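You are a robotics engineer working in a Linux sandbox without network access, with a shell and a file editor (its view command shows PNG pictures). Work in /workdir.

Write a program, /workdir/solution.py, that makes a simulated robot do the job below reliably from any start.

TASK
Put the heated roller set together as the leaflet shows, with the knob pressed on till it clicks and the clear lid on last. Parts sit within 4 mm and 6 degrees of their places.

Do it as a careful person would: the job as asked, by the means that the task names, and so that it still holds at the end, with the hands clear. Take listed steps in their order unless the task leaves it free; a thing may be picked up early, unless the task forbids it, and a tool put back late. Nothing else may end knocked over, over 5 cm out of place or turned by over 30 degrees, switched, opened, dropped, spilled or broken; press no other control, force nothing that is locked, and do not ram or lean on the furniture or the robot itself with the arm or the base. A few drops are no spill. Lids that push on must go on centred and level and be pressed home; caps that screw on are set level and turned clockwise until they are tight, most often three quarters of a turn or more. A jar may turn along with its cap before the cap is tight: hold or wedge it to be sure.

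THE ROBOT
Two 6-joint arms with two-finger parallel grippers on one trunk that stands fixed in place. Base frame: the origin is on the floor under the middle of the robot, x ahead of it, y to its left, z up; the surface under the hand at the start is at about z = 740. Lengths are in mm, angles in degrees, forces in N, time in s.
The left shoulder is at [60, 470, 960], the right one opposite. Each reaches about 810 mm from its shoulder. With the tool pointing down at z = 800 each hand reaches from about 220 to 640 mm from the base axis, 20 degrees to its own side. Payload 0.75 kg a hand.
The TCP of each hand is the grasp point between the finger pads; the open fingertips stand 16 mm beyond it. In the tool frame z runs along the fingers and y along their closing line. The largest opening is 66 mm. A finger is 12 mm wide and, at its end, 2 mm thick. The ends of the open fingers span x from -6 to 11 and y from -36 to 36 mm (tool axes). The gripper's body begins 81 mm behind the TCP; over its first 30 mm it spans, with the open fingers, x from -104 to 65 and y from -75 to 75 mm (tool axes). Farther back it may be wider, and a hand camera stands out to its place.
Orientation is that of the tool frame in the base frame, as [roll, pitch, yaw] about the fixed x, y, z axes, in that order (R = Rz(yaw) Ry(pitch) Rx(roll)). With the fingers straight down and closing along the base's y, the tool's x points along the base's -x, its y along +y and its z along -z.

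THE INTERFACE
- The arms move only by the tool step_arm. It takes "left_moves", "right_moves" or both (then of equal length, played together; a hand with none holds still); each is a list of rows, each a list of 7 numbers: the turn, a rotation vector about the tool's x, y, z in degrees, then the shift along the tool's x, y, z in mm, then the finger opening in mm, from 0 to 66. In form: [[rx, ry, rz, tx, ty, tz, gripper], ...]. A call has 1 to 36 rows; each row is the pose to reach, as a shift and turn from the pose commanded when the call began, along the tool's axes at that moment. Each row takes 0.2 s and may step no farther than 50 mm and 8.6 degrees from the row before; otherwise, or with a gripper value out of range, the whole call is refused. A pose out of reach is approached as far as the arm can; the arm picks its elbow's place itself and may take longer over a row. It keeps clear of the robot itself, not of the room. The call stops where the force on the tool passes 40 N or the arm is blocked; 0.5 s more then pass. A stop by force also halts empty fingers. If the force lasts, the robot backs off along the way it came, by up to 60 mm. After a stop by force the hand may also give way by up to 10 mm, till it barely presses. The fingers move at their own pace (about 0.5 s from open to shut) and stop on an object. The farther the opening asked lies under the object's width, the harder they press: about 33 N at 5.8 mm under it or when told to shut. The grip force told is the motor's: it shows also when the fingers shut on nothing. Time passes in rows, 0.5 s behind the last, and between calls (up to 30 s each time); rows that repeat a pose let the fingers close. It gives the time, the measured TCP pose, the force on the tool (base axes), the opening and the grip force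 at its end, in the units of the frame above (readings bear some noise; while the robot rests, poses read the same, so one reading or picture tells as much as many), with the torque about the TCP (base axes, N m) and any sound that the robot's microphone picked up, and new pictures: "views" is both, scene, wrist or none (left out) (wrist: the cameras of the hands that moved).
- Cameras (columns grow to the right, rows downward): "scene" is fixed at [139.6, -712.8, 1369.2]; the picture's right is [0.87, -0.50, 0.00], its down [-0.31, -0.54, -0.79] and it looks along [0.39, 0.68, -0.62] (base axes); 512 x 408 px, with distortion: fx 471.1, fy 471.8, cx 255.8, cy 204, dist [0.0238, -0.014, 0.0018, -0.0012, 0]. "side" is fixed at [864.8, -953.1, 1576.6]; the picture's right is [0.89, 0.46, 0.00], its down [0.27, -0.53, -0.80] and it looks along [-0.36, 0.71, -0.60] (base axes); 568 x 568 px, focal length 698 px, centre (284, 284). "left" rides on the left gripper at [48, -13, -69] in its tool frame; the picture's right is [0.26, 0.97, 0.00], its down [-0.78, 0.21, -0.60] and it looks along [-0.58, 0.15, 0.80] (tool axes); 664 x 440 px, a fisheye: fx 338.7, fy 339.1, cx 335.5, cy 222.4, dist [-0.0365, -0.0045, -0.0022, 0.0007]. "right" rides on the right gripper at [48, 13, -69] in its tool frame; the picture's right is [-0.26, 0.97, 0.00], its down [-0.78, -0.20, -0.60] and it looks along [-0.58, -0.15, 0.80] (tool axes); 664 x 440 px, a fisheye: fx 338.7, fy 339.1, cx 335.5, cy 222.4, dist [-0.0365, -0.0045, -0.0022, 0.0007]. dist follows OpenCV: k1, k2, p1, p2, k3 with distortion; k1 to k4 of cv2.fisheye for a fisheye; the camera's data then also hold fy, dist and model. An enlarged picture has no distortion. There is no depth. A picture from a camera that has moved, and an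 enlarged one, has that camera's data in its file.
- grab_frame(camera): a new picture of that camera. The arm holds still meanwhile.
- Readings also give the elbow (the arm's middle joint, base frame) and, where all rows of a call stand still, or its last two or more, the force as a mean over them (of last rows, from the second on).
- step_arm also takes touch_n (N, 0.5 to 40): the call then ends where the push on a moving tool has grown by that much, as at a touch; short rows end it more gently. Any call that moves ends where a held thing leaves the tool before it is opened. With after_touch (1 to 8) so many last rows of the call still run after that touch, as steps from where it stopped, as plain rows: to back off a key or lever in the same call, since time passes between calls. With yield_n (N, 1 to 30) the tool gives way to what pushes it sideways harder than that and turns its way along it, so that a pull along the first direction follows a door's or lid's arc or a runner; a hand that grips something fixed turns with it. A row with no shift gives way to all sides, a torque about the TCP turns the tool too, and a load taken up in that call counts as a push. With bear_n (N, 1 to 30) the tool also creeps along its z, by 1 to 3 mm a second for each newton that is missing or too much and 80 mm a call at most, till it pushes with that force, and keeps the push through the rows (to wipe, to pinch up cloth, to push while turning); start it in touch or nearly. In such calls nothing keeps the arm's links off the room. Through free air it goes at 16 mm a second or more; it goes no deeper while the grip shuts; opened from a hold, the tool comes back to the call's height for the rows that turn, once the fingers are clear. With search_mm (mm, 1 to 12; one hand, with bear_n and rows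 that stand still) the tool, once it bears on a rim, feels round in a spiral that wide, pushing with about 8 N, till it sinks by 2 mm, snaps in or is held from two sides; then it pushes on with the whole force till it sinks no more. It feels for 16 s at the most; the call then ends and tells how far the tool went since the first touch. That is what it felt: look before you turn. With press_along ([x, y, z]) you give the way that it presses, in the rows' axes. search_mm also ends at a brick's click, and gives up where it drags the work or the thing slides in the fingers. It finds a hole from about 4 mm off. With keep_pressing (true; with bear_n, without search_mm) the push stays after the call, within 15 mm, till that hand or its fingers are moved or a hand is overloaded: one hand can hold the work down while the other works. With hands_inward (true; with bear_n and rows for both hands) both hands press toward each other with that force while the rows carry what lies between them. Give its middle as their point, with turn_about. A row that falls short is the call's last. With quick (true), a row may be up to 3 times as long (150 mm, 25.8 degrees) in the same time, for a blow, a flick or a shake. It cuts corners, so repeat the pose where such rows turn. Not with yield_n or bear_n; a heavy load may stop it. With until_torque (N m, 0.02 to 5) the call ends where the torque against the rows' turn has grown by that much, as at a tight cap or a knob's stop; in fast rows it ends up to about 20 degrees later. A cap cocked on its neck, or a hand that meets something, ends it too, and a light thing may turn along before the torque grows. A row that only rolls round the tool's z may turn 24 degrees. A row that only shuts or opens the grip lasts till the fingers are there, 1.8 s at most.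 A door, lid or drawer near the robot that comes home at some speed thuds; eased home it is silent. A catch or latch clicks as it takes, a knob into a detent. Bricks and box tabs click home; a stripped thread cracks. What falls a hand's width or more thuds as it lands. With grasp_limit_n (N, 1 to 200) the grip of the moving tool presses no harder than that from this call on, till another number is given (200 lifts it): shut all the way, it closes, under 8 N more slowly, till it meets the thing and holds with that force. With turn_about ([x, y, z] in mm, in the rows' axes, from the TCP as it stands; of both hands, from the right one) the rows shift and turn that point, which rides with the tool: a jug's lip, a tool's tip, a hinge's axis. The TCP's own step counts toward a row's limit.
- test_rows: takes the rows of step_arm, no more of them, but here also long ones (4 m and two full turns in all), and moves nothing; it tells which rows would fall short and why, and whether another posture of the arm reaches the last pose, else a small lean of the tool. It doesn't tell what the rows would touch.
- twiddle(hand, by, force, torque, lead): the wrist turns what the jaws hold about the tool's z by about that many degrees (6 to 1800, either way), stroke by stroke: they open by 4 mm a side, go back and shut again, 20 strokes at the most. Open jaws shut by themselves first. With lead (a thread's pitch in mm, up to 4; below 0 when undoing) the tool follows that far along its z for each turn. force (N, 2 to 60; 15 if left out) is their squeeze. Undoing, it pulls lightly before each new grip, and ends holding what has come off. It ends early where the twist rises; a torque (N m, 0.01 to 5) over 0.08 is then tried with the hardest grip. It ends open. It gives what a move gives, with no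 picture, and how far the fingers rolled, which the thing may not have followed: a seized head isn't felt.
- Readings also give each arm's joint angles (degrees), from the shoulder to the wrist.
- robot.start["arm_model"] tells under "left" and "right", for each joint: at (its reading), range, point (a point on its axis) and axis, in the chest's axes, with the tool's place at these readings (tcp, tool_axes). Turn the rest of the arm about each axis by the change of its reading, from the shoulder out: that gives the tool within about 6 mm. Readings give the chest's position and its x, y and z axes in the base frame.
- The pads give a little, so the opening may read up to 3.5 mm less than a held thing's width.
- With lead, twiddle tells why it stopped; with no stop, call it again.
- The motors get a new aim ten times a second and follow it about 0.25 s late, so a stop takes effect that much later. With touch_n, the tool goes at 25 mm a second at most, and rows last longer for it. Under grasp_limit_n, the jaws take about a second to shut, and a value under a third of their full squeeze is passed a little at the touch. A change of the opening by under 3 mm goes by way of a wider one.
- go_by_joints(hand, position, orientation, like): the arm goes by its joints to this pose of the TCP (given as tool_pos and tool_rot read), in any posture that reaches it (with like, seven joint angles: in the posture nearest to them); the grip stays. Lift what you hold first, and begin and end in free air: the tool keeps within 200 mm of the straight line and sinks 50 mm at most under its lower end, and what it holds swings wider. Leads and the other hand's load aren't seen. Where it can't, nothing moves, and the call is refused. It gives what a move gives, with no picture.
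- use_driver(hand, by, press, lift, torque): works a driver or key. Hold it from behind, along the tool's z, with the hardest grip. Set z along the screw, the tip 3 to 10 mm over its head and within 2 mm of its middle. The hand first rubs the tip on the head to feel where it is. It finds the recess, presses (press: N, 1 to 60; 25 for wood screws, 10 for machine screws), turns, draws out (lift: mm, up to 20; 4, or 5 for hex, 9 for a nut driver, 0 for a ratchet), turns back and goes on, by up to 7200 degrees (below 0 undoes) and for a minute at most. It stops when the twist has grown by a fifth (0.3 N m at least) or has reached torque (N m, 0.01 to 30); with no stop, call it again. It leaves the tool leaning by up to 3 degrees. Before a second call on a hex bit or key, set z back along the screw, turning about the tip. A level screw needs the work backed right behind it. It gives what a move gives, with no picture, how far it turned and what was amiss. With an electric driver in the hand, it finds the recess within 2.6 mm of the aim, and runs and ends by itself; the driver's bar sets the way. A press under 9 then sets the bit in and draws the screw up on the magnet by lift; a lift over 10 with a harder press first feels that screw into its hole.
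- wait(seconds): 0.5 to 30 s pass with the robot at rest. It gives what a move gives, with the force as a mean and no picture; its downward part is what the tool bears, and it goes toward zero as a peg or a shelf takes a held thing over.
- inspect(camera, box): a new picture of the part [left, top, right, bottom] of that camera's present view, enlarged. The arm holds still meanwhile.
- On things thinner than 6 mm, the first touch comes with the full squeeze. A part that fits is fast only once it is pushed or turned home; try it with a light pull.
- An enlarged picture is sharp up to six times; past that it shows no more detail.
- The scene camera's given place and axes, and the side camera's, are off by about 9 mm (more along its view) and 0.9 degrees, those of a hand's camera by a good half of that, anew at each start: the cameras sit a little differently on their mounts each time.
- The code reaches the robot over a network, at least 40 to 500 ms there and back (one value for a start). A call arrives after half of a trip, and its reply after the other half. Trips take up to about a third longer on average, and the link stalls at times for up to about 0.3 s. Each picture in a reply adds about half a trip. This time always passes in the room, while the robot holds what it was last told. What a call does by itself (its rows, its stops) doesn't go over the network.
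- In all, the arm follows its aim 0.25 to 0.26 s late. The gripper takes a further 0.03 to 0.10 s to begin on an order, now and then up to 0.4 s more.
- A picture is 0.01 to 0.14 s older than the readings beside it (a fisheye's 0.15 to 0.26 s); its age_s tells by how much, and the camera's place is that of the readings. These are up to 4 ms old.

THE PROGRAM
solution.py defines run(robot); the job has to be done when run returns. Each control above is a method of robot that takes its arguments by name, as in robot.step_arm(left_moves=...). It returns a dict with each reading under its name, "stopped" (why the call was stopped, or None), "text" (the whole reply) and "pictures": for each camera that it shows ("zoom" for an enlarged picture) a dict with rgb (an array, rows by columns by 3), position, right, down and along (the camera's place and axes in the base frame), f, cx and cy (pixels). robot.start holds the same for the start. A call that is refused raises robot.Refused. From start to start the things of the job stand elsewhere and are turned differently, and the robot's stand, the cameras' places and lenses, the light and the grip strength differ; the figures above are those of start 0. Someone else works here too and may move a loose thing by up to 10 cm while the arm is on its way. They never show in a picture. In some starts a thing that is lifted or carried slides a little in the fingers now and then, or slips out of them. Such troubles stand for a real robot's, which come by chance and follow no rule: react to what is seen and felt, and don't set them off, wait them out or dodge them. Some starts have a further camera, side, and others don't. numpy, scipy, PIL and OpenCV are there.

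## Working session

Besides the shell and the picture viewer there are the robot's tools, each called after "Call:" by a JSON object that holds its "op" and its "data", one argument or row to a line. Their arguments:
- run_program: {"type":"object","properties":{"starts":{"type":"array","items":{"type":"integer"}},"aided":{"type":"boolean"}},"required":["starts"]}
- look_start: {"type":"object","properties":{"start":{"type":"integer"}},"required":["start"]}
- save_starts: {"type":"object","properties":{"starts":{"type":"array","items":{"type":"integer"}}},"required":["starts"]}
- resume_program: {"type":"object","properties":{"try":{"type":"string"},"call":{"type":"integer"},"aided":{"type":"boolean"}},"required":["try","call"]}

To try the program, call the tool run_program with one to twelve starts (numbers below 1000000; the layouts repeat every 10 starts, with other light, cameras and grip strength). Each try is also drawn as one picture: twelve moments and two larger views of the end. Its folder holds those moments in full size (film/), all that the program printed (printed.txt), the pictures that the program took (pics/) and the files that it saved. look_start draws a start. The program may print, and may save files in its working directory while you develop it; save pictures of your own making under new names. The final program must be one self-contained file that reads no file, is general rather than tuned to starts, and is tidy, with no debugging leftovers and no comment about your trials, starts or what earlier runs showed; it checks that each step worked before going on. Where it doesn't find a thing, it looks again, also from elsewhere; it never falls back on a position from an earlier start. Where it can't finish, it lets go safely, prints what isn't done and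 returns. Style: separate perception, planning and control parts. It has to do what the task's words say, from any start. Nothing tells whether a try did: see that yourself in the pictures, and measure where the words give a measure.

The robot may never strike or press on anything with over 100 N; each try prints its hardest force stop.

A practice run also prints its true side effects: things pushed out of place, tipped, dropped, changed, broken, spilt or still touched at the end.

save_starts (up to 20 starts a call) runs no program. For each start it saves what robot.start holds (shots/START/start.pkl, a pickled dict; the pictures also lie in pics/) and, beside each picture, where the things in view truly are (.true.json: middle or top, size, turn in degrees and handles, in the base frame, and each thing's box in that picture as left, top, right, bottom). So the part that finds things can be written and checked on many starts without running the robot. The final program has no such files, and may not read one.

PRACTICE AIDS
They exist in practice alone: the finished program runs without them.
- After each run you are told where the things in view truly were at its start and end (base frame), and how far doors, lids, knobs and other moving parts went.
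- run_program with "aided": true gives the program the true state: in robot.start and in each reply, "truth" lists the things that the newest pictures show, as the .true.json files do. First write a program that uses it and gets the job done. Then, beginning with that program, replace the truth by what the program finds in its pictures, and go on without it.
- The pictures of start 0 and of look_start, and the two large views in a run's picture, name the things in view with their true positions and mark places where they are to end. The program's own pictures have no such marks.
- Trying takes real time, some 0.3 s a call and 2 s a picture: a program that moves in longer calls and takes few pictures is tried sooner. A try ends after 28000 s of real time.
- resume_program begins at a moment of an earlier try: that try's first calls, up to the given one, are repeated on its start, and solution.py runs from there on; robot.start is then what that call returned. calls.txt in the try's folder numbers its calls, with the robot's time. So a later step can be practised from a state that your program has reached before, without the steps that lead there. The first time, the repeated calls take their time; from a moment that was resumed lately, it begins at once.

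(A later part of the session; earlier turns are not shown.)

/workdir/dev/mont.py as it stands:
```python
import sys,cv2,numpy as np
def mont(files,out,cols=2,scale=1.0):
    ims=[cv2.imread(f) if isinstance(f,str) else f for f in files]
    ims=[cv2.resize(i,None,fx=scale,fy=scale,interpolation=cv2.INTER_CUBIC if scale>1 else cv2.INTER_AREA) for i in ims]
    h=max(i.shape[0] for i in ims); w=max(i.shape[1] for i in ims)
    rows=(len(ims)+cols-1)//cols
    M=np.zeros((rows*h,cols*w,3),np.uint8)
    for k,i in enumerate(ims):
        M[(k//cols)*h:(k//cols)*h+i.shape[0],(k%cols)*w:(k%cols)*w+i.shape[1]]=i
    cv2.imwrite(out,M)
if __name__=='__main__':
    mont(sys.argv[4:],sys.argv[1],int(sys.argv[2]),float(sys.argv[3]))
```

View /workdir/dev/m.png

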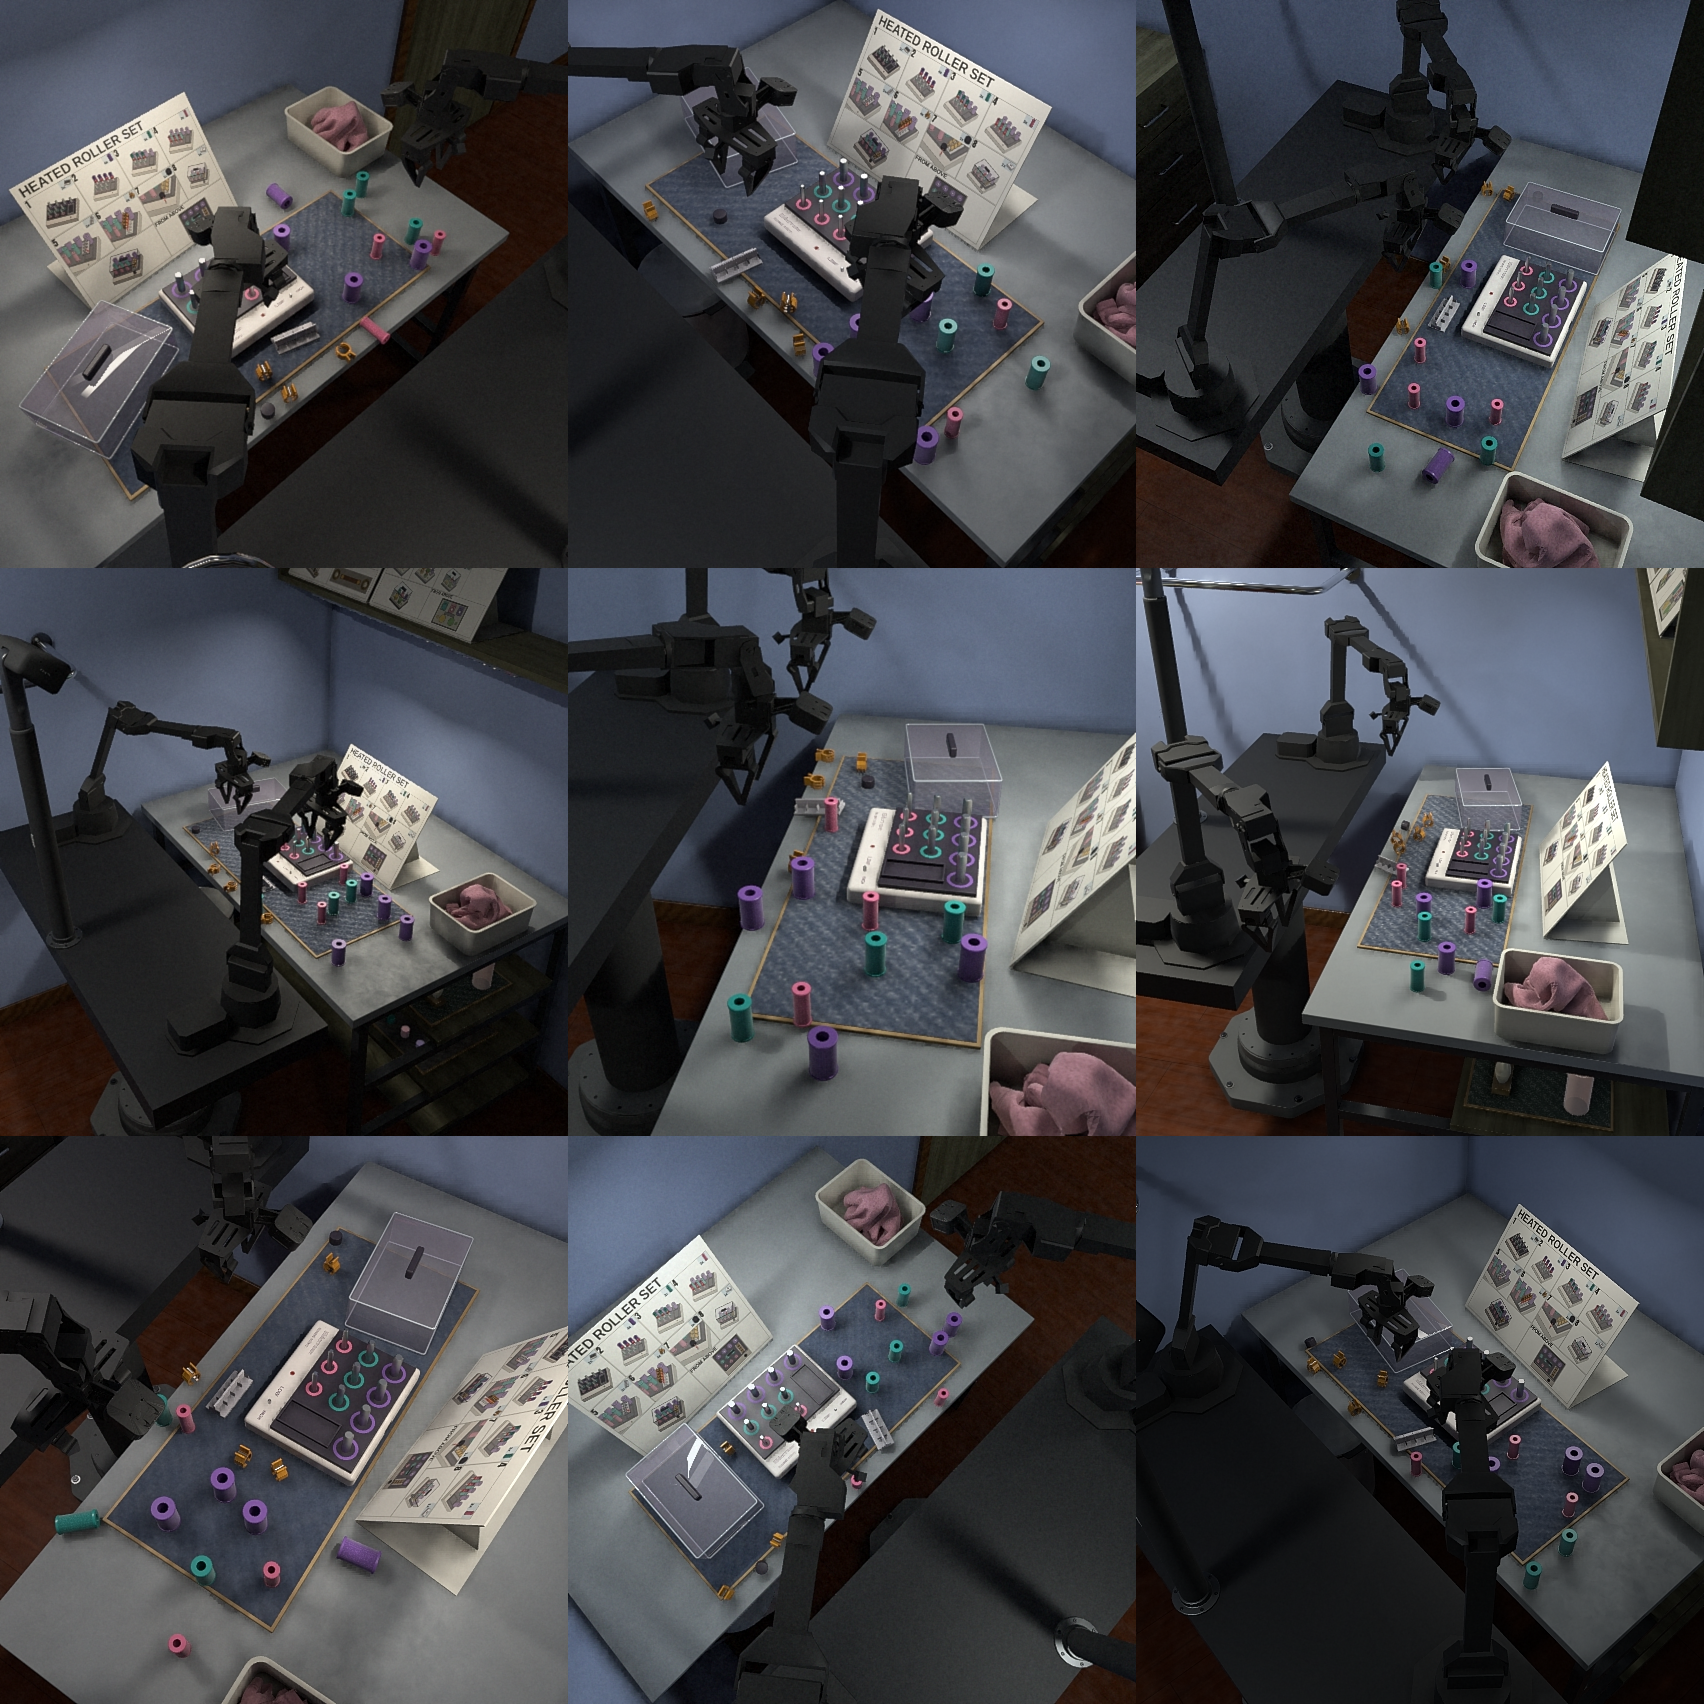

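```bash
cd /workdir; cat > solution.py <<'E'
import numpy as np
def run(robot):
    print([m for m in dir(robot) if not m.startswith('_')])
    for box in ([240,0,470,230],[265,30,365,130],[345,60,445,160],[230,100,330,200],[305,120,405,220],[320,160,420,260]):
        r=robot.inspect(camera='side',box=[box[0]+20,box[1],box[2]+20,box[3]])
        print({k:v for k,v in r['pictures']['zoom'].items() if k!='rgb'}, r['pictures']['zoom']['rgb'].shape)
    print(r['text'])
    print(r.get('truth'))
E
```

```text
(no output)
```

Call:
{"op": "run_program", "data": {
  "starts": [2],
  "aided": true
}}

```text
start 2: the program ran to its end; ended at 2 s after 6 calls; force stops 0; side effects: none; picture: runs/002_start2/film.png
truly, at the start (base frame, mm): large hair roller middle [328.0, -348.0, 771.0], turned -53.0 degrees; large hair roller middle [315.0, -124.0, 771.0], turned 48.0 degrees; large hair roller middle [397.0, -127.0, 779.0], turned -47.0 degrees; large hair roller middle [518.0, -157.0, 779.0], turned 168.0 degrees; medium hair roller middle [561.0, -386.0, 771.0], turned 136.0 degrees; medium hair roller middle [639.0, -198.0, 779.0], turned -106.0 degrees; medium hair roller middle [500.0, -234.0, 779.0], turned 34.0 degrees; small hair roller middle [389.0, -352.0, 771.0], turned -138.0 degrees; small hair roller middle [507.0, -101.0, 779.0], turned -144.0 degrees; small hair roller middle [605.0, -270.0, 779.0], turned 73.0 degrees; clip rack middle [344.0, 157.0, 761.0], turned -102.0 degrees; claw clip middle [303.0, 377.0, 759.0], turned 80.0 degrees; claw clip middle [353.0, 14.0, 767.0], turned 134.0 degrees; claw clip middle [311.0, -64.0, 759.0], turned 60.0 degrees; claw clip middle [321.0, 67.0, 759.0], turned 3.0 degrees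; clear heater lid middle [567.0, 429.0, 800.0], turned -105.0 degrees
truly, at the end (base frame, mm): large hair roller middle [328.0, -348.0, 771.0], turned -53.0 degrees; large hair roller middle [315.0, -124.0, 771.0], turned 48.0 degrees; large hair roller middle [397.0, -127.0, 779.0], turned -47.0 degrees; large hair roller middle [518.0, -157.0, 779.0], turned 168.0 degrees; medium hair roller middle [561.0, -386.0, 771.0], turned 136.0 degrees; medium hair roller middle [639.0, -198.0, 779.0], turned -106.0 degrees; medium hair roller middle [500.0, -234.0, 779.0], turned 34.0 degrees; small hair roller middle [389.0, -352.0, 771.0], turned -138.0 degrees; small hair roller middle [507.0, -101.0, 779.0], turned -144.0 degrees; small hair roller middle [605.0, -270.0, 779.0], turned 73.0 degrees; clip rack middle [344.0, 157.0, 761.0], turned -102.0 degrees; claw clip middle [303.0, 377.0, 759.0], turned 80.0 degrees; claw clip middle [353.0, 14.0, 767.0], turned 134.0 degrees; claw clip middle [311.0, -64.0, 759.0], turned 60.0 degrees; claw clip middle [321.0, 67.0, 759.0], turned 3.0 degrees; clear heater lid middle [567.0, 429.0, 800.0], turned -105.0 degrees
5785, -0.6101]), 'along': array([ 0.4169,  0.4454, -0.7924]), 'f': 4432.0, 'cx': -318.1, 'cy': 704.3, 'age_s': 0.1} (568, 568, 3)
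5.68 times; it has an f, cx and cy of its own
[{'name': 'large hair roller', 'centre': [328.0, -348.0, 771.0], 'size': [38.0, 36.0, 62.0], 'yaw': -53.0, 'tilt': 0, 'foot_top_z': [740.0, 802.0]}, {'name': 'large hair roller', 'centre': [315.0, -124.0, 771.0], 'size': [38.0, 36.0, 62.0], 'yaw': 48.0, 'tilt': 0, 'foot_top_z': [740.0, 802.0]}, {'name': 'large hair roller', 'centre': [397.0, -127.0, 779.0], 'size': [38.0, 36.0, 62.0], 'yaw': -47.0, 'tilt': 0, 'foot_top_z': [748.0, 810.0]}, {'name': 'large hair roller', 'centre': [518.0, -157.0, 779.0], 'size': [38.0, 36.0, 62.0], 'yaw': 168.0, 'tilt': 0, 'foot_top_z': [748.0, 810.0]}, {'name': 'medium hair roller', 'centre': [561.0, -386.0, 771.0], 'size': [32.0, 30.0, 62.0], 'yaw': 136.0, 'tilt': 0, 'foot_top_z': [740.0, 802.0]}, {'name': 'medium hair roller', 'centre': [639.0, -198.0, 779.0], 'size': [32.0, 30.0, 62.0], 'yaw': -106.0, 'tilt': 0, 'foot_top_z': [748.0, 810.0]}, {'name': 'medium hair roller', 'centre': [500.0, -234.0, 779.0], 'size': [32.0, 30.0, 62.0], 'yaw': 34.0, 'tilt': 0, 'foot_top_z': [748.0, 810.0]}, {'name': 'small hair roller', 'centre': [389.0, -352.0, 771.0], 'size': [25.0, 24.0, 62.0], 'yaw': -138.0, 'tilt': 0, 'foot_top_z': [740.0, 802.0]}, {'name': 'small hair roller', 'centre': [507.0, -101.0, 779.0], 'size': [25.0, 24.0, 62.0], 'yaw': -144.0, 'tilt': 0, 'foot_top_z': [748.0, 810.0]}, {'name': 'small hair roller', 'centre': [605.0, -270.0, 779.0], 'size': [25.0, 24.0, 62.0], 'yaw': 73.0, 'tilt': 0, 'foot_top_z': [748.0, 810.0]}, {'name': 'clip rack', 'centre': [344.0, 157.0, 761.0], 'size': [41.0, 92.0, 26.0], 'yaw': -102.0, 'tilt': 0, 'foot_top_z': [748.0, 774.0]}, {'name': 'claw clip', 'centre': [303.0, 377.0, 759.0], 'size': [30.0, 18.0, 38.0], 'yaw': 80.0, 'tilt': 0, 'foot_top_z': [740.0, 778.0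]}, {'name': 'claw clip', 'centre': [353.0, 14.0, 767.0], 'size': [30.0, 18.0, 38.0], 'yaw': 134.0, 'tilt': 0, 'foot_top_z': [748.0, 786.0]}, {'name': 'claw clip', 'centre': [311.0, -64.0, 759.0], 'size': [30.0, 18.0, 38.0], 'yaw': 60.0, 'tilt': 0, 'foot_top_z': [740.0, 778.0]}, {'name': 'claw clip', 'centre': [321.0, 67.0, 759.0], 'size': [30.0, 18.0, 38.0], 'yaw': 3.0, 'tilt': 0, 'foot_top_z': [740.0, 778.0]}, {'name': 'clear heater lid', 'centre': [567.0, 429.0, 800.0], 'size': [246.0, 166.0, 104.0], 'yaw': -105.0, 'tilt': 0, 'foot_top_z': [748.0, 852.0]}]
```

```bash
cd /workdir; ls -R runs/002_start2; cat runs/002_start2/calls.txt; head -c 1500 runs/002_start2/printed.txt; python3 dev/mont.py dev/m.png 3 1 runs/002_start2/pics/*zoom*.png
```

```text
runs/002_start2:
calls.txt
film
film.png
pics
printed.txt
solution.py

runs/002_start2/film:
00_0s.png
01_0s.png
02_0s.png
03_0s.png
04_0s.png
05_0s.png
06_2s.png
07_2s.png
08_2s.png
09_2s.png
10_2s.png
11_2s.png

runs/002_start2/pics:
000_left.json
000_left.png
000_right.json
000_right.png
000_scene.json
000_scene.png
000_side.json
000_side.png
001_zoom.json
001_zoom.png
002_zoom.json
002_zoom.png
003_zoom.json
003_zoom.png
004_zoom.json
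004_zoom.png
005_zoom.json
005_zoom.png
006_zoom.json
006_zoom.png
1 0.2 s inspect
2 0.6 s inspect
3 0.9 s inspect
4 1.3 s inspect
5 1.6 s inspect
6 2.0 s inspect
['Refused', 'start']
{'position': array([-135.2, -667.6, 1904.9]), 'right': array([ 0.7301, -0.6834,  0.    ]), 'down': array([-0.5415, -0.5785, -0.6101]), 'along': array([ 0.4169,  0.4454, -0.7924]), 'f': 1927.0, 'cx': 59.3, 'cy': 701.4, 'age_s': 0.07} (568, 568, 3)
{'position': array([-135.2, -667.6, 1904.9]), 'right': array([ 0.7301, -0.6834,  0.    ]), 'down': array([-0.5415, -0.5785, -0.6101]), 'along': array([ 0.4169,  0.4454, -0.7924]), 'f': 4432.0, 'cx': -5.7, 'cy': 1442.7, 'age_s': 0.106} (568, 568, 3)
{'position': array([-135.2, -667.6, 1904.9]), 'right': array([ 0.7301, -0.6834,  0.    ]), 'down': array([-0.5415, -0.5785, -0.6101]), 'along': array([ 0.4169,  0.4454, -0.7924]), 'f': 4432.0, 'cx': -460.1, 'cy': 1272.3, 'age_s': 0.076} (568, 568, 3)
{'position': array([-135.2, -667.6, 1904.9]), 'right': array([ 0.7301, -0.6834,  0.    ]), 'down': array([-0.5415, -0.5785, -0.6101]), 'along': array([ 0.4169,  0.4454, -0.7924]), 'f': 4432.0, 'cx': 193.1, 'cy': 1045.1, 'age_s': 0.113} (568, 568, 3)
{'position': array([-135.2, -667.6, 1904.9]), 'right': array([ 0.7301, -0.6834,  0.    ]), 'down': array([-0.5415, -0.5785, -0.6101]), 'along': array([ 0.4169,  0.4454, -0.7924]), 'f': 4432.0, 'cx': -232.9, 'cy': 931.5, 'age_s': 0.073} (568, 568, 3)
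{'position': array([-135.2, -667.6, 1904.9]), 'right': array([ 0.7301, -0.6834,  0.    ]), 'down': array([-0.5415, -0.5785, -0.6101]), 'along': array([ 0.4169,  0.4454, -0.7924]), 'f': 4432.0, 'cx': -318.1, 'cy': 704.3, 'age_s': 0.1
```

View /workdir/dev/m.png

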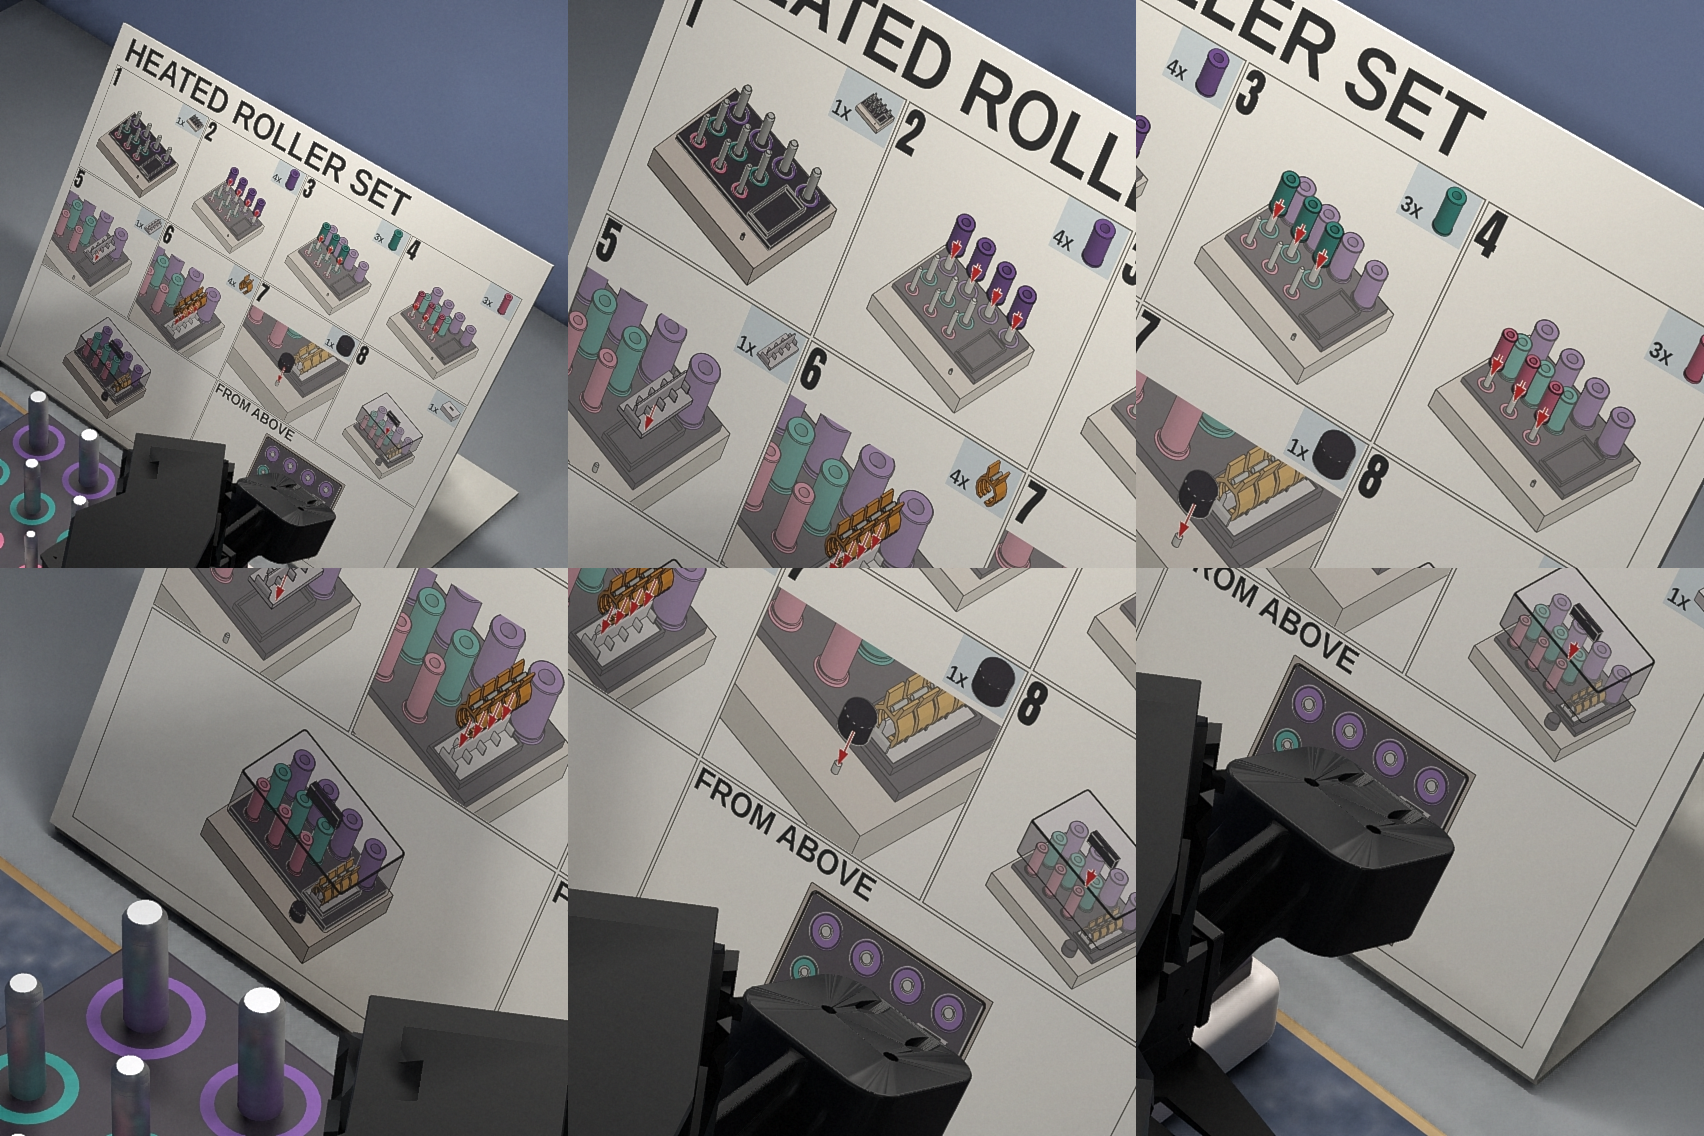

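View /workdir/runs/002_start2/film.png

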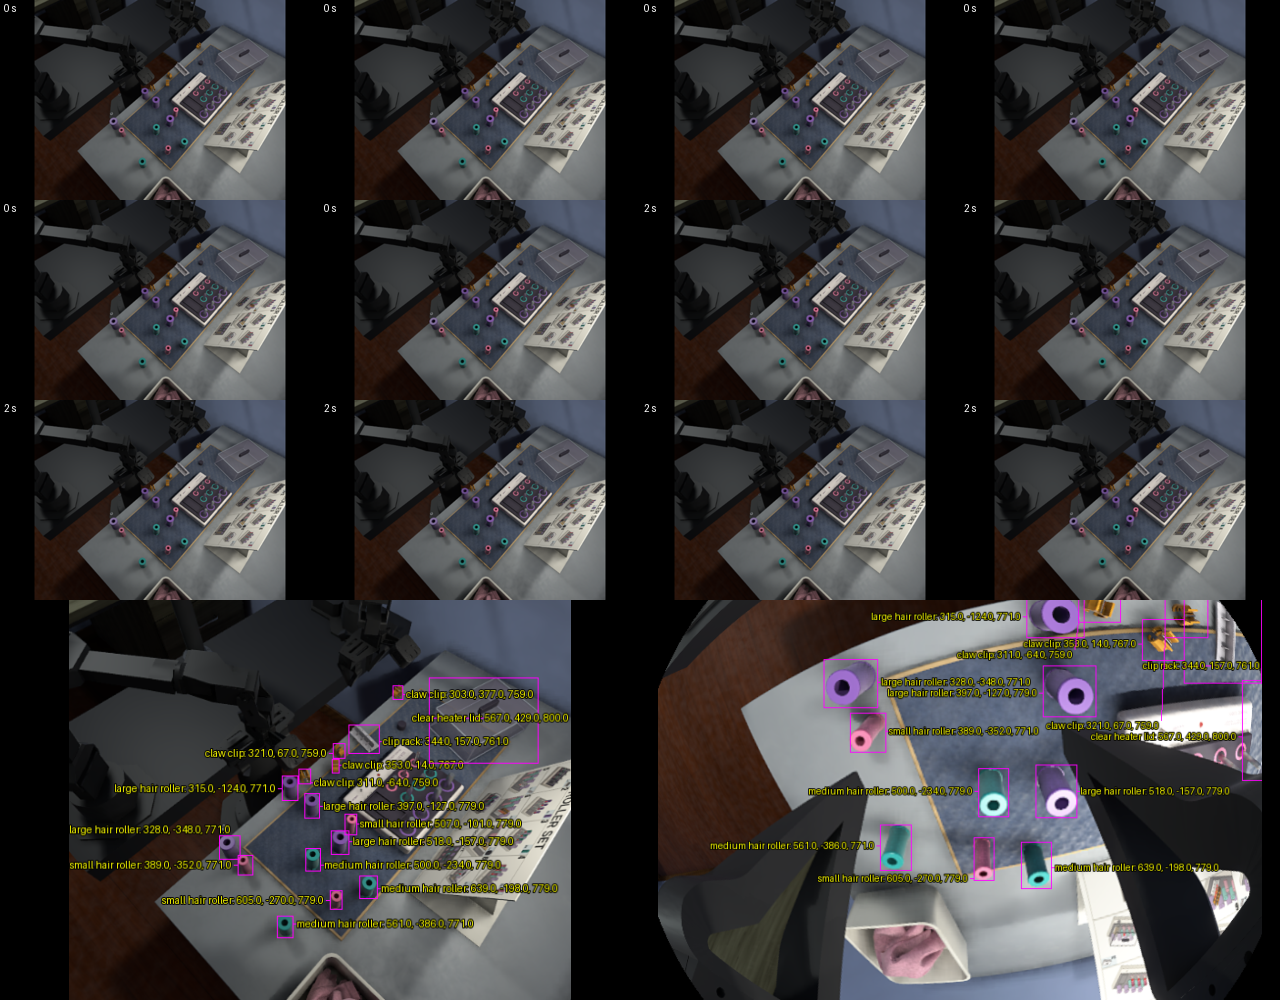

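```bash
cd /workdir; cat > dev/lib0.py <<'E'
import numpy as np, pickle, os
from scipy.spatial.transform import Rotation as Rot
def rpy(r): return Rot.from_euler('xyz',r,degrees=True).as_matrix()
def down(yaw=0,tilt=0):
    # tilt>0: the fingers point forward (away from camera side)
    return Rot.from_euler('z',yaw,degrees=True).as_matrix()@Rot.from_euler('y',-tilt,degrees=True).as_matrix()@np.diag([-1.,1,-1])
LOG=[]
class Arm:
    def __init__(s,robot,side):
        s.robot=robot; s.side=side; s.r=robot.start
        s.p=np.array(s.r[side+'_tool_pos'],float); s.R=rpy(s.r[side+'_tool_rot']); s.g=66
    def meas(s): return np.array(s.r[s.side+'_tool_pos'],float), rpy(s.r[s.side+'_tool_rot'])
    def go(s,p,R=None,g=None,step=40,rstep=7,hold=1,**kw):
        p=np.array(p,float); R=s.R if R is None else R; g=s.g if g is None else g
        d=s.R.T@(p-s.p); rv=Rot.from_matrix(s.R.T@R).as_rotvec(degrees=True)
        n=int(max(1,np.ceil(np.linalg.norm(d)/step),np.ceil(np.linalg.norm(rv)/rstep)))
        rows=[[*(rv*k/n),*(d*k/n),g] for k in range(1,n+1)]
        rows+=[rows[-1]]*hold
        rows=[[float(x) for x in r] for r in rows]
        s.r=s.robot.step_arm(**{s.side+'_moves':rows},**kw)
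        s.p=p; s.R=R; s.g=g
        mp,mR=s.meas()
        print(s.side,'cmd',p.round(1),'err',(mp-p).round(1),Rot.from_matrix(mR@R.T).as_rotvec(degrees=True).round(1),'F',s.r[s.side+'_force'],s.r['stopped'],'t',s.r['clock'],'q',s.r[s.side+'_joint angles'])
        LOG.append(dict(side=s.side,p=p,R=R,r=s.r))
        return s.r
    def pic(s):
        r=s.robot.grab_frame(camera=s.side); LOG.append(dict(side=s.side,p=s.p,R=s.R,r=r)); return r
def save(): pickle.dump(LOG,open('log.pkl','wb'))
E
cat dev/lib0.py > solution.py; cat >> solution.py <<'E'
def run(robot):
    print(os.getcwd(), os.path.exists('/workdir/dev'), os.cpu_count())
    L=Arm(robot,'left'); Rr=Arm(robot,'right')
    r=Rr.go([350,-350,1050],down(0)); print(r['text']); print(r.keys())
    for p,yaw,t in [([500,120,1000],0,-20),([520,120,900],0,-20),([500,20,900],0,-20),([450,60,860],0,0),([400,-100,860],0,0),([400,-100,830],30,0),([371,124,830],0,0),([371,124,830],-90,0),([371,124,830],-45,0),([370,260,830],0,0),([370,260,810],-60,0),([540,384,930],0,0)]:
        L.go([L.p[0],L.p[1],max(L.p[2],p[2],880)]) if False else None
        if p[1]>380: L.go([370,260,930])
        L.go(p,down(yaw,t),hold=2); r=L.pic()
        robot.inspect(camera='left',box=[225,20,445,240])
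    print(r['text'])
    save()
E
```

```text
(no output)
```

Call:
{"op": "run_program", "data": {
  "starts": [0],
  "aided": true
}}

```text
start 0: the program ran to its end; ended at 37 s after 38 calls; force stops 0; side effects: none; picture: runs/003_start0/film.png
truly, at the start (base frame, mm): large hair roller middle [561.0, -350.0, 771.0], turned -102.0 degrees; large hair roller middle [729.0, -191.0, 758.0], turned -101.0 degrees; large hair roller middle [455.0, -190.0, 779.0], turned -10.0 degrees; large hair roller middle [443.0, -368.0, 771.0], turned 4.0 degrees; medium hair roller middle [641.0, -239.0, 779.0], turned -177.0 degrees; medium hair roller middle [321.0, 186.0, 771.0], turned 23.0 degrees; medium hair roller middle [563.0, -238.0, 779.0], turned 49.0 degrees; small hair roller middle [320.0, -216.0, 771.0], turned -49.0 degrees; small hair roller middle [371.0, -369.0, 752.0], turned 10.0 degrees; small hair roller middle [601.0, -166.0, 779.0], turned -5.0 degrees; clip rack middle [407.0, -106.0, 761.0], turned -96.0 degrees; claw clip middle [371.0, 124.0, 767.0], turned 3.0 degrees; claw clip middle [327.0, 53.0, 759.0], turned -104.0 degrees; claw clip middle [578.0, 267.0, 767.0], turned 130.0 degrees; claw clip middle [408.0, 36.0, 767.0], turned -127.0 degrees; clear heater lid middle [546.0, 384.0, 800.0], turned -179.0 degrees
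truly, at the end (base frame, mm): large hair roller middle [561.0, -350.0, 771.0], turned -102.0 degrees; large hair roller middle [729.0, -191.0, 758.0], turned -101.0 degrees; large hair roller middle [455.0, -190.0, 779.0], turned -10.0 degrees; large hair roller middle [443.0, -368.0, 771.0], turned 4.0 degrees; medium hair roller middle [641.0, -239.0, 779.0], turned -177.0 degrees; medium hair roller middle [310.0, 234.0, 771.0], turned 28.0 degrees; medium hair roller middle [563.0, -238.0, 779.0], turned 49.0 degrees; small hair roller middle [320.0, -216.0, 771.0], turned -49.0 degrees; small hair roller middle [371.0, -369.0, 752.0], turned 10.0 degrees; small hair roller middle [601.0, -166.0, 779.0], turned -5.0 degrees; clip rack middle [407.0, -106.0, 761.0], turned -96.0 degrees; claw clip middle [374.0, 144.0, 767.0], turned 22.0 degrees; claw clip middle [327.0, 53.0, 759.0], turned -104.0 degrees; claw clip middle [578.0, 267.0, 767.0], turned 130.0 degrees; claw clip middle [408.0, 36.0, 767.0], turned -127.0 degrees; clear heater lid middle [546.0, 384.0, 800.0], turned -179.0 degrees
bow: [75.1, -463.9, 1264.8]
right joints allow a turn about the tool's z of: [150.0, -190.0]
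chest position: [-0.2, 0.1, 960.0]
chest axes: [[1.0, 0.0, 0.0], [0.0, 1.0, 0.0], [0.0, 0.0, 1.0]]
dict_keys(['stopped', 'text', 'clock', 'left_tool_pos', 'left_tool_rot', 'left_force', 'left_moment', 'left_gripper_width', 'left_finger_force', 'left_joint angles', 'left_elbow', 'right_tool_pos', 'right_tool_rot', 'right_force', 'right_moment', 'right_gripper_width', 'right_finger_force', 'right_joint angles', 'right_elbow', "right joints allow a turn about the tool's z of", 'chest position', 'chest axes', 'truth', 'pictures'])
left cmd [ 500.  120. 1000.] err [-61.7 -19.9 -11.1] [ 0.6 -7.3 -0.3] F [-2.2, 2.5, 0.5] None t 3.3 q [41.4, 55.0, 0.0, 15.5, 9.1, 119.2, 45.0]
left cmd [520. 120. 900.] err [-49.2 -20.2  -6.6] [ 0.4 -7.2 -0.1] F [-5.7, 4.3, -0.2] None t 5.6 q [39.2, 59.3, 0.0, 25.7, 8.0, 105.1, 40.6]
left cmd [500.  20. 900.] err [-28.2  73.1  -7.9] [ 0.3 -7.5 -0.2] F [-2.4, 2.9, -0.1] None t 7.2 q [39.7, 63.9, 0.0, 16.8, 8.2, 109.1, 41.6]
left cmd [450.  60. 860.] err [-23.3  72.1 -19.9] [ 0.7 -7.  -0.2] F [2.6, -2.4, -1.1] None t 9.6 q [44.8, 33.7, 0.0, 83.6, -6.3, 58.3, 47.7]
left cmd [ 400. -100.  860.] err [-22.6  72.4 -19.6] [ 0.5 -7.7 -0.4] F [-3.1, 5.5, -0.6] None t 12.3 q [59.8, 55.3, 0.0, 42.9, -7.0, 78.3, 60.6]
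left cmd [ 400. -100.  830.] err [-21.3  70.7 -18.2] [ 0.5 -7.8 -0.6] F [-2.2, 3.9, 0.2] None t 15.0 q [59.8, 57.8, 0.0, 43.7, -7.1, 75.0, 90.7]
left cmd [371. 124. 830.] err [-20.8  68.6 -28.5] [ 0.4 -7.4  0. ] F [2.2, -3.3, -1.2] None t 17.8 q [46.5, 23.2, 0.0, 112.0, -8.6, 40.4, 52.8]
left cmd [371. 124. 830.] err [-21.5  69.5 -27.4] [ 0.2 -7.2 -0.2] F [1.3, -1.7, -2.0] None t 21.9 q [46.3, 22.8, 0.0, 112.3, -8.3, 40.4, -37.9]
left cmd [371. 124. 830.] err [-20.7  71.1 -27.3] [ 0.4 -7.3 -1. ] F [1.7, -1.6, -1.4] None t 25.0 q [46.2, 22.8, 0.0, 112.4, -8.6, 40.4, 6.5]
left cmd [370. 260. 830.] err [-19.2  67.  -24.9] [-0.4 -7.4 -0.5] F [2.0, -1.4, -1.7] None t 28.0 q [28.1, 11.6, 0.0, 131.1, -6.1, 30.7, 32.5]
left cmd [370. 260. 810.] err [-15.7  66.  -19.1] [-0.7 -8.1 -0.1] F [-0.7, -0.2, 0.4] None t 31.4 q [28.0, 14.3, 0.0, 131.3, -7.0, 27.1, -26.2]
left cmd [370. 260. 930.] err [-35.5  72.5 -29.8] [ 0.  -6.8  0.6] F [0.1, -0.2, -2.1] None t 33.4 q [28.8, -4.5, 0.0, 128.0, -4.4, 50.7, -28.1]
left cmd [540. 384. 930.] err [-36.4  65.8  -4.5] [-0.7 -7.1 -0.5] F [-3.1, -0.1, -0.2] None t 36.4 q [2.4, 15.9, 0.0, 95.3, 0.6, 61.7, 1.6]
taken
```

```bash
cd /workdir; ls runs/003_start0 runs/003_start0/pics; head -60 runs/003_start0/printed.txt | cut -c1-250; python3 dev/mont.py dev/m.png 3 1 $(ls runs/003_start0/pics/*left.png | tail -n +2)
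```

```text
runs/003_start0:
calls.txt
film
film.png
log.pkl
pics
printed.txt
solution.py

runs/003_start0/pics:
000_left.json
000_left.png
000_right.json
000_right.png
000_scene.json
000_scene.png
000_side.json
000_side.png
003_left.json
003_left.png
004_zoom.json
004_zoom.png
007_left.json
007_left.png
008_zoom.json
008_zoom.png
010_left.json
010_left.png
011_zoom.json
011_zoom.png
013_left.json
013_left.png
014_zoom.json
014_zoom.png
017_left.json
017_left.png
018_zoom.json
018_zoom.png
020_left.json
020_left.png
021_zoom.json
021_zoom.png
024_left.json
024_left.png
025_zoom.json
025_zoom.png
027_left.json
027_left.png
028_zoom.json
028_zoom.png
031_left.json
031_left.png
032_zoom.json
032_zoom.png
034_left.json
034_left.png
035_zoom.json
035_zoom.png
038_left.json
038_left.png
039_zoom.json
039_zoom.png
042_left.json
042_left.png
044_zoom.json
044_zoom.png
/workdir/runs/003_start0 True 2
right cmd [ 350. -350. 1050.] err [ 1.   1.5 -1.7] [ 0.2  0.2 -0.2] F [3.0, 1.4, 1.6] None t 1.6 q [22.5, -8.2, 0.0, 101.5, 0.3, 86.9, 22.6]
clock: 1.6
left_tool_pos: [347.1, 68.1, 973.7]
left_tool_rot: [178.9, -0.6, 179.7]
left_force: [-0.1, -1.3, 0.1]
left_moment: [0.0, 0.03, -0.02]
left_gripper_width: 65.9
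left_finger_force: 0.0
left_joint angles: [54.5, 29.3, 0.0, 64.3, -0.1, 87.7, 54.2]
left_elbow: [175.1, 308.2, 1192.0]
right_tool_pos: [351.0, -348.5, 1048.3]
right_tool_rot: [179.8, -0.2, 179.8]
right_force: [3.0, 1.4, 1.6]
right_moment: [-0.01, 0.02, -0.02]
right_gripper_width: 65.9
right_finger_force: 0.1
right_joint angles: [22.5, -8.2, 0.0, 101.5, 0.3, 86.9, 22.6]
right_elbow: [75.1, -463.9, 1264.8]
right joints allow a turn about the tool's z of: [150.0, -190.0]
chest position: [-0.2, 0.1, 960.0]
chest axes: [[1.0, 0.0, 0.0], [0.0, 1.0, 0.0], [0.0, 0.0, 1.0]]
dict_keys(['stopped', 'text', 'clock', 'left_tool_pos', 'left_tool_rot', 'left_force', 'left_moment', 'left_gripper_width', 'left_finger_force', 'left_joint angles', 'left_elbow', 'right_tool_pos', 'right_tool_rot', 'right_force', 'right_moment', 'ri
left cmd [ 500.  120. 1000.] err [-61.7 -19.9 -11.1] [ 0.6 -7.3 -0.3] F [-2.2, 2.5, 0.5] None t 3.3 q [41.4, 55.0, 0.0, 15.5, 9.1, 119.2, 45.0]
left cmd [520. 120. 900.] err [-49.2 -20.2  -6.6] [ 0.4 -7.2 -0.1] F [-5.7, 4.3, -0.2] None t 5.6 q [39.2, 59.3, 0.0, 25.7, 8.0, 105.1, 40.6]
left cmd [500.  20. 900.] err [-28.2  73.1  -7.9] [ 0.3 -7.5 -0.2] F [-2.4, 2.9, -0.1] None t 7.2 q [39.7, 63.9, 0.0, 16.8, 8.2, 109.1, 41.6]
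left cmd [450.  60. 860.] err [-23.3  72.1 -19.9] [ 0.7 -7.  -0.2] F [2.6, -2.4, -1.1] None t 9.6 q [44.8, 33.7, 0.0, 83.6, -6.3, 58.3, 47.7]
left cmd [ 400. -100.  860.] err [-22.6  72.4 -19.6] [ 0.5 -7.7 -0.4] F [-3.1, 5.5, -0.6] None t 12.3 q [59.8, 55.3, 0.0, 42.9, -7.0, 78.3, 60.6]
left cmd [ 400. -100.  830.] err [-21.3  70.7 -18.2] [ 0.5 -7.8 -0.6] F [-2.2, 3.9, 0.2] None t 15.0 q [59.8, 57.8, 0.0, 43.7, -7.1, 75.0, 90.7]
left cmd [371. 124. 830.] err [-20.8  68.6 -28.5] [ 0.4 -7.4  0. ] F [2.2, -3.3, -1.2] None t 17.8 q [46.5, 23.2, 0.0, 112.0, -8.6, 40.4, 52.8]
left cmd [371. 124. 830.] err [-21.5  69.5 -27.4] [ 0.2 -7.2 -0.2] F [1.3, -1.7, -2.0] None t 21.9 q [46.3, 22.8, 0.0, 112.3, -8.3, 40.4, -37.9]
left cmd [371. 124. 830.] err [-20.7  71.1 -27.3] [ 0.4 -7.3 -1. ] F [1.7, -1.6, -1.4] None t 25.0 q [46.2, 22.8, 0.0, 112.4, -8.6, 40.4, 6.5]
left cmd [370. 260. 830.] err [-19.2  67.  -24.9] [-0.4 -7.4 -0.5] F [2.0, -1.4, -1.7] None t 28.0 q [28.1, 11.6, 0.0, 131.1, -6.1, 30.7, 32.5]
left cmd [370. 260. 810.] err [-15.7  66.  -19.1] [-0.7 -8.1 -0.1] F [-0.7, -0.2, 0.4] None t 31.4 q [28.0, 14.3, 0.0, 131.3, -7.0, 27.1, -26.2]
left cmd [370. 260. 930.] err [-35.5  72.5 -29.8] [ 0.  -6.8  0.6] F [0.1, -0.2, -2.1] None t 33.4 q [28.8, -4.5, 0.0, 128.0, -4.4, 50.7, -28.1]
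left cmd [540. 384. 930.] err [-36.4  65.8  -4.5] [-0.7 -7.1 -0.5] F [-3.1, -0.1, -0.2] None t 36.4 q [2.4, 15.9, 0.0, 95.3, 0.6, 61.7, 1.6]
taken
```

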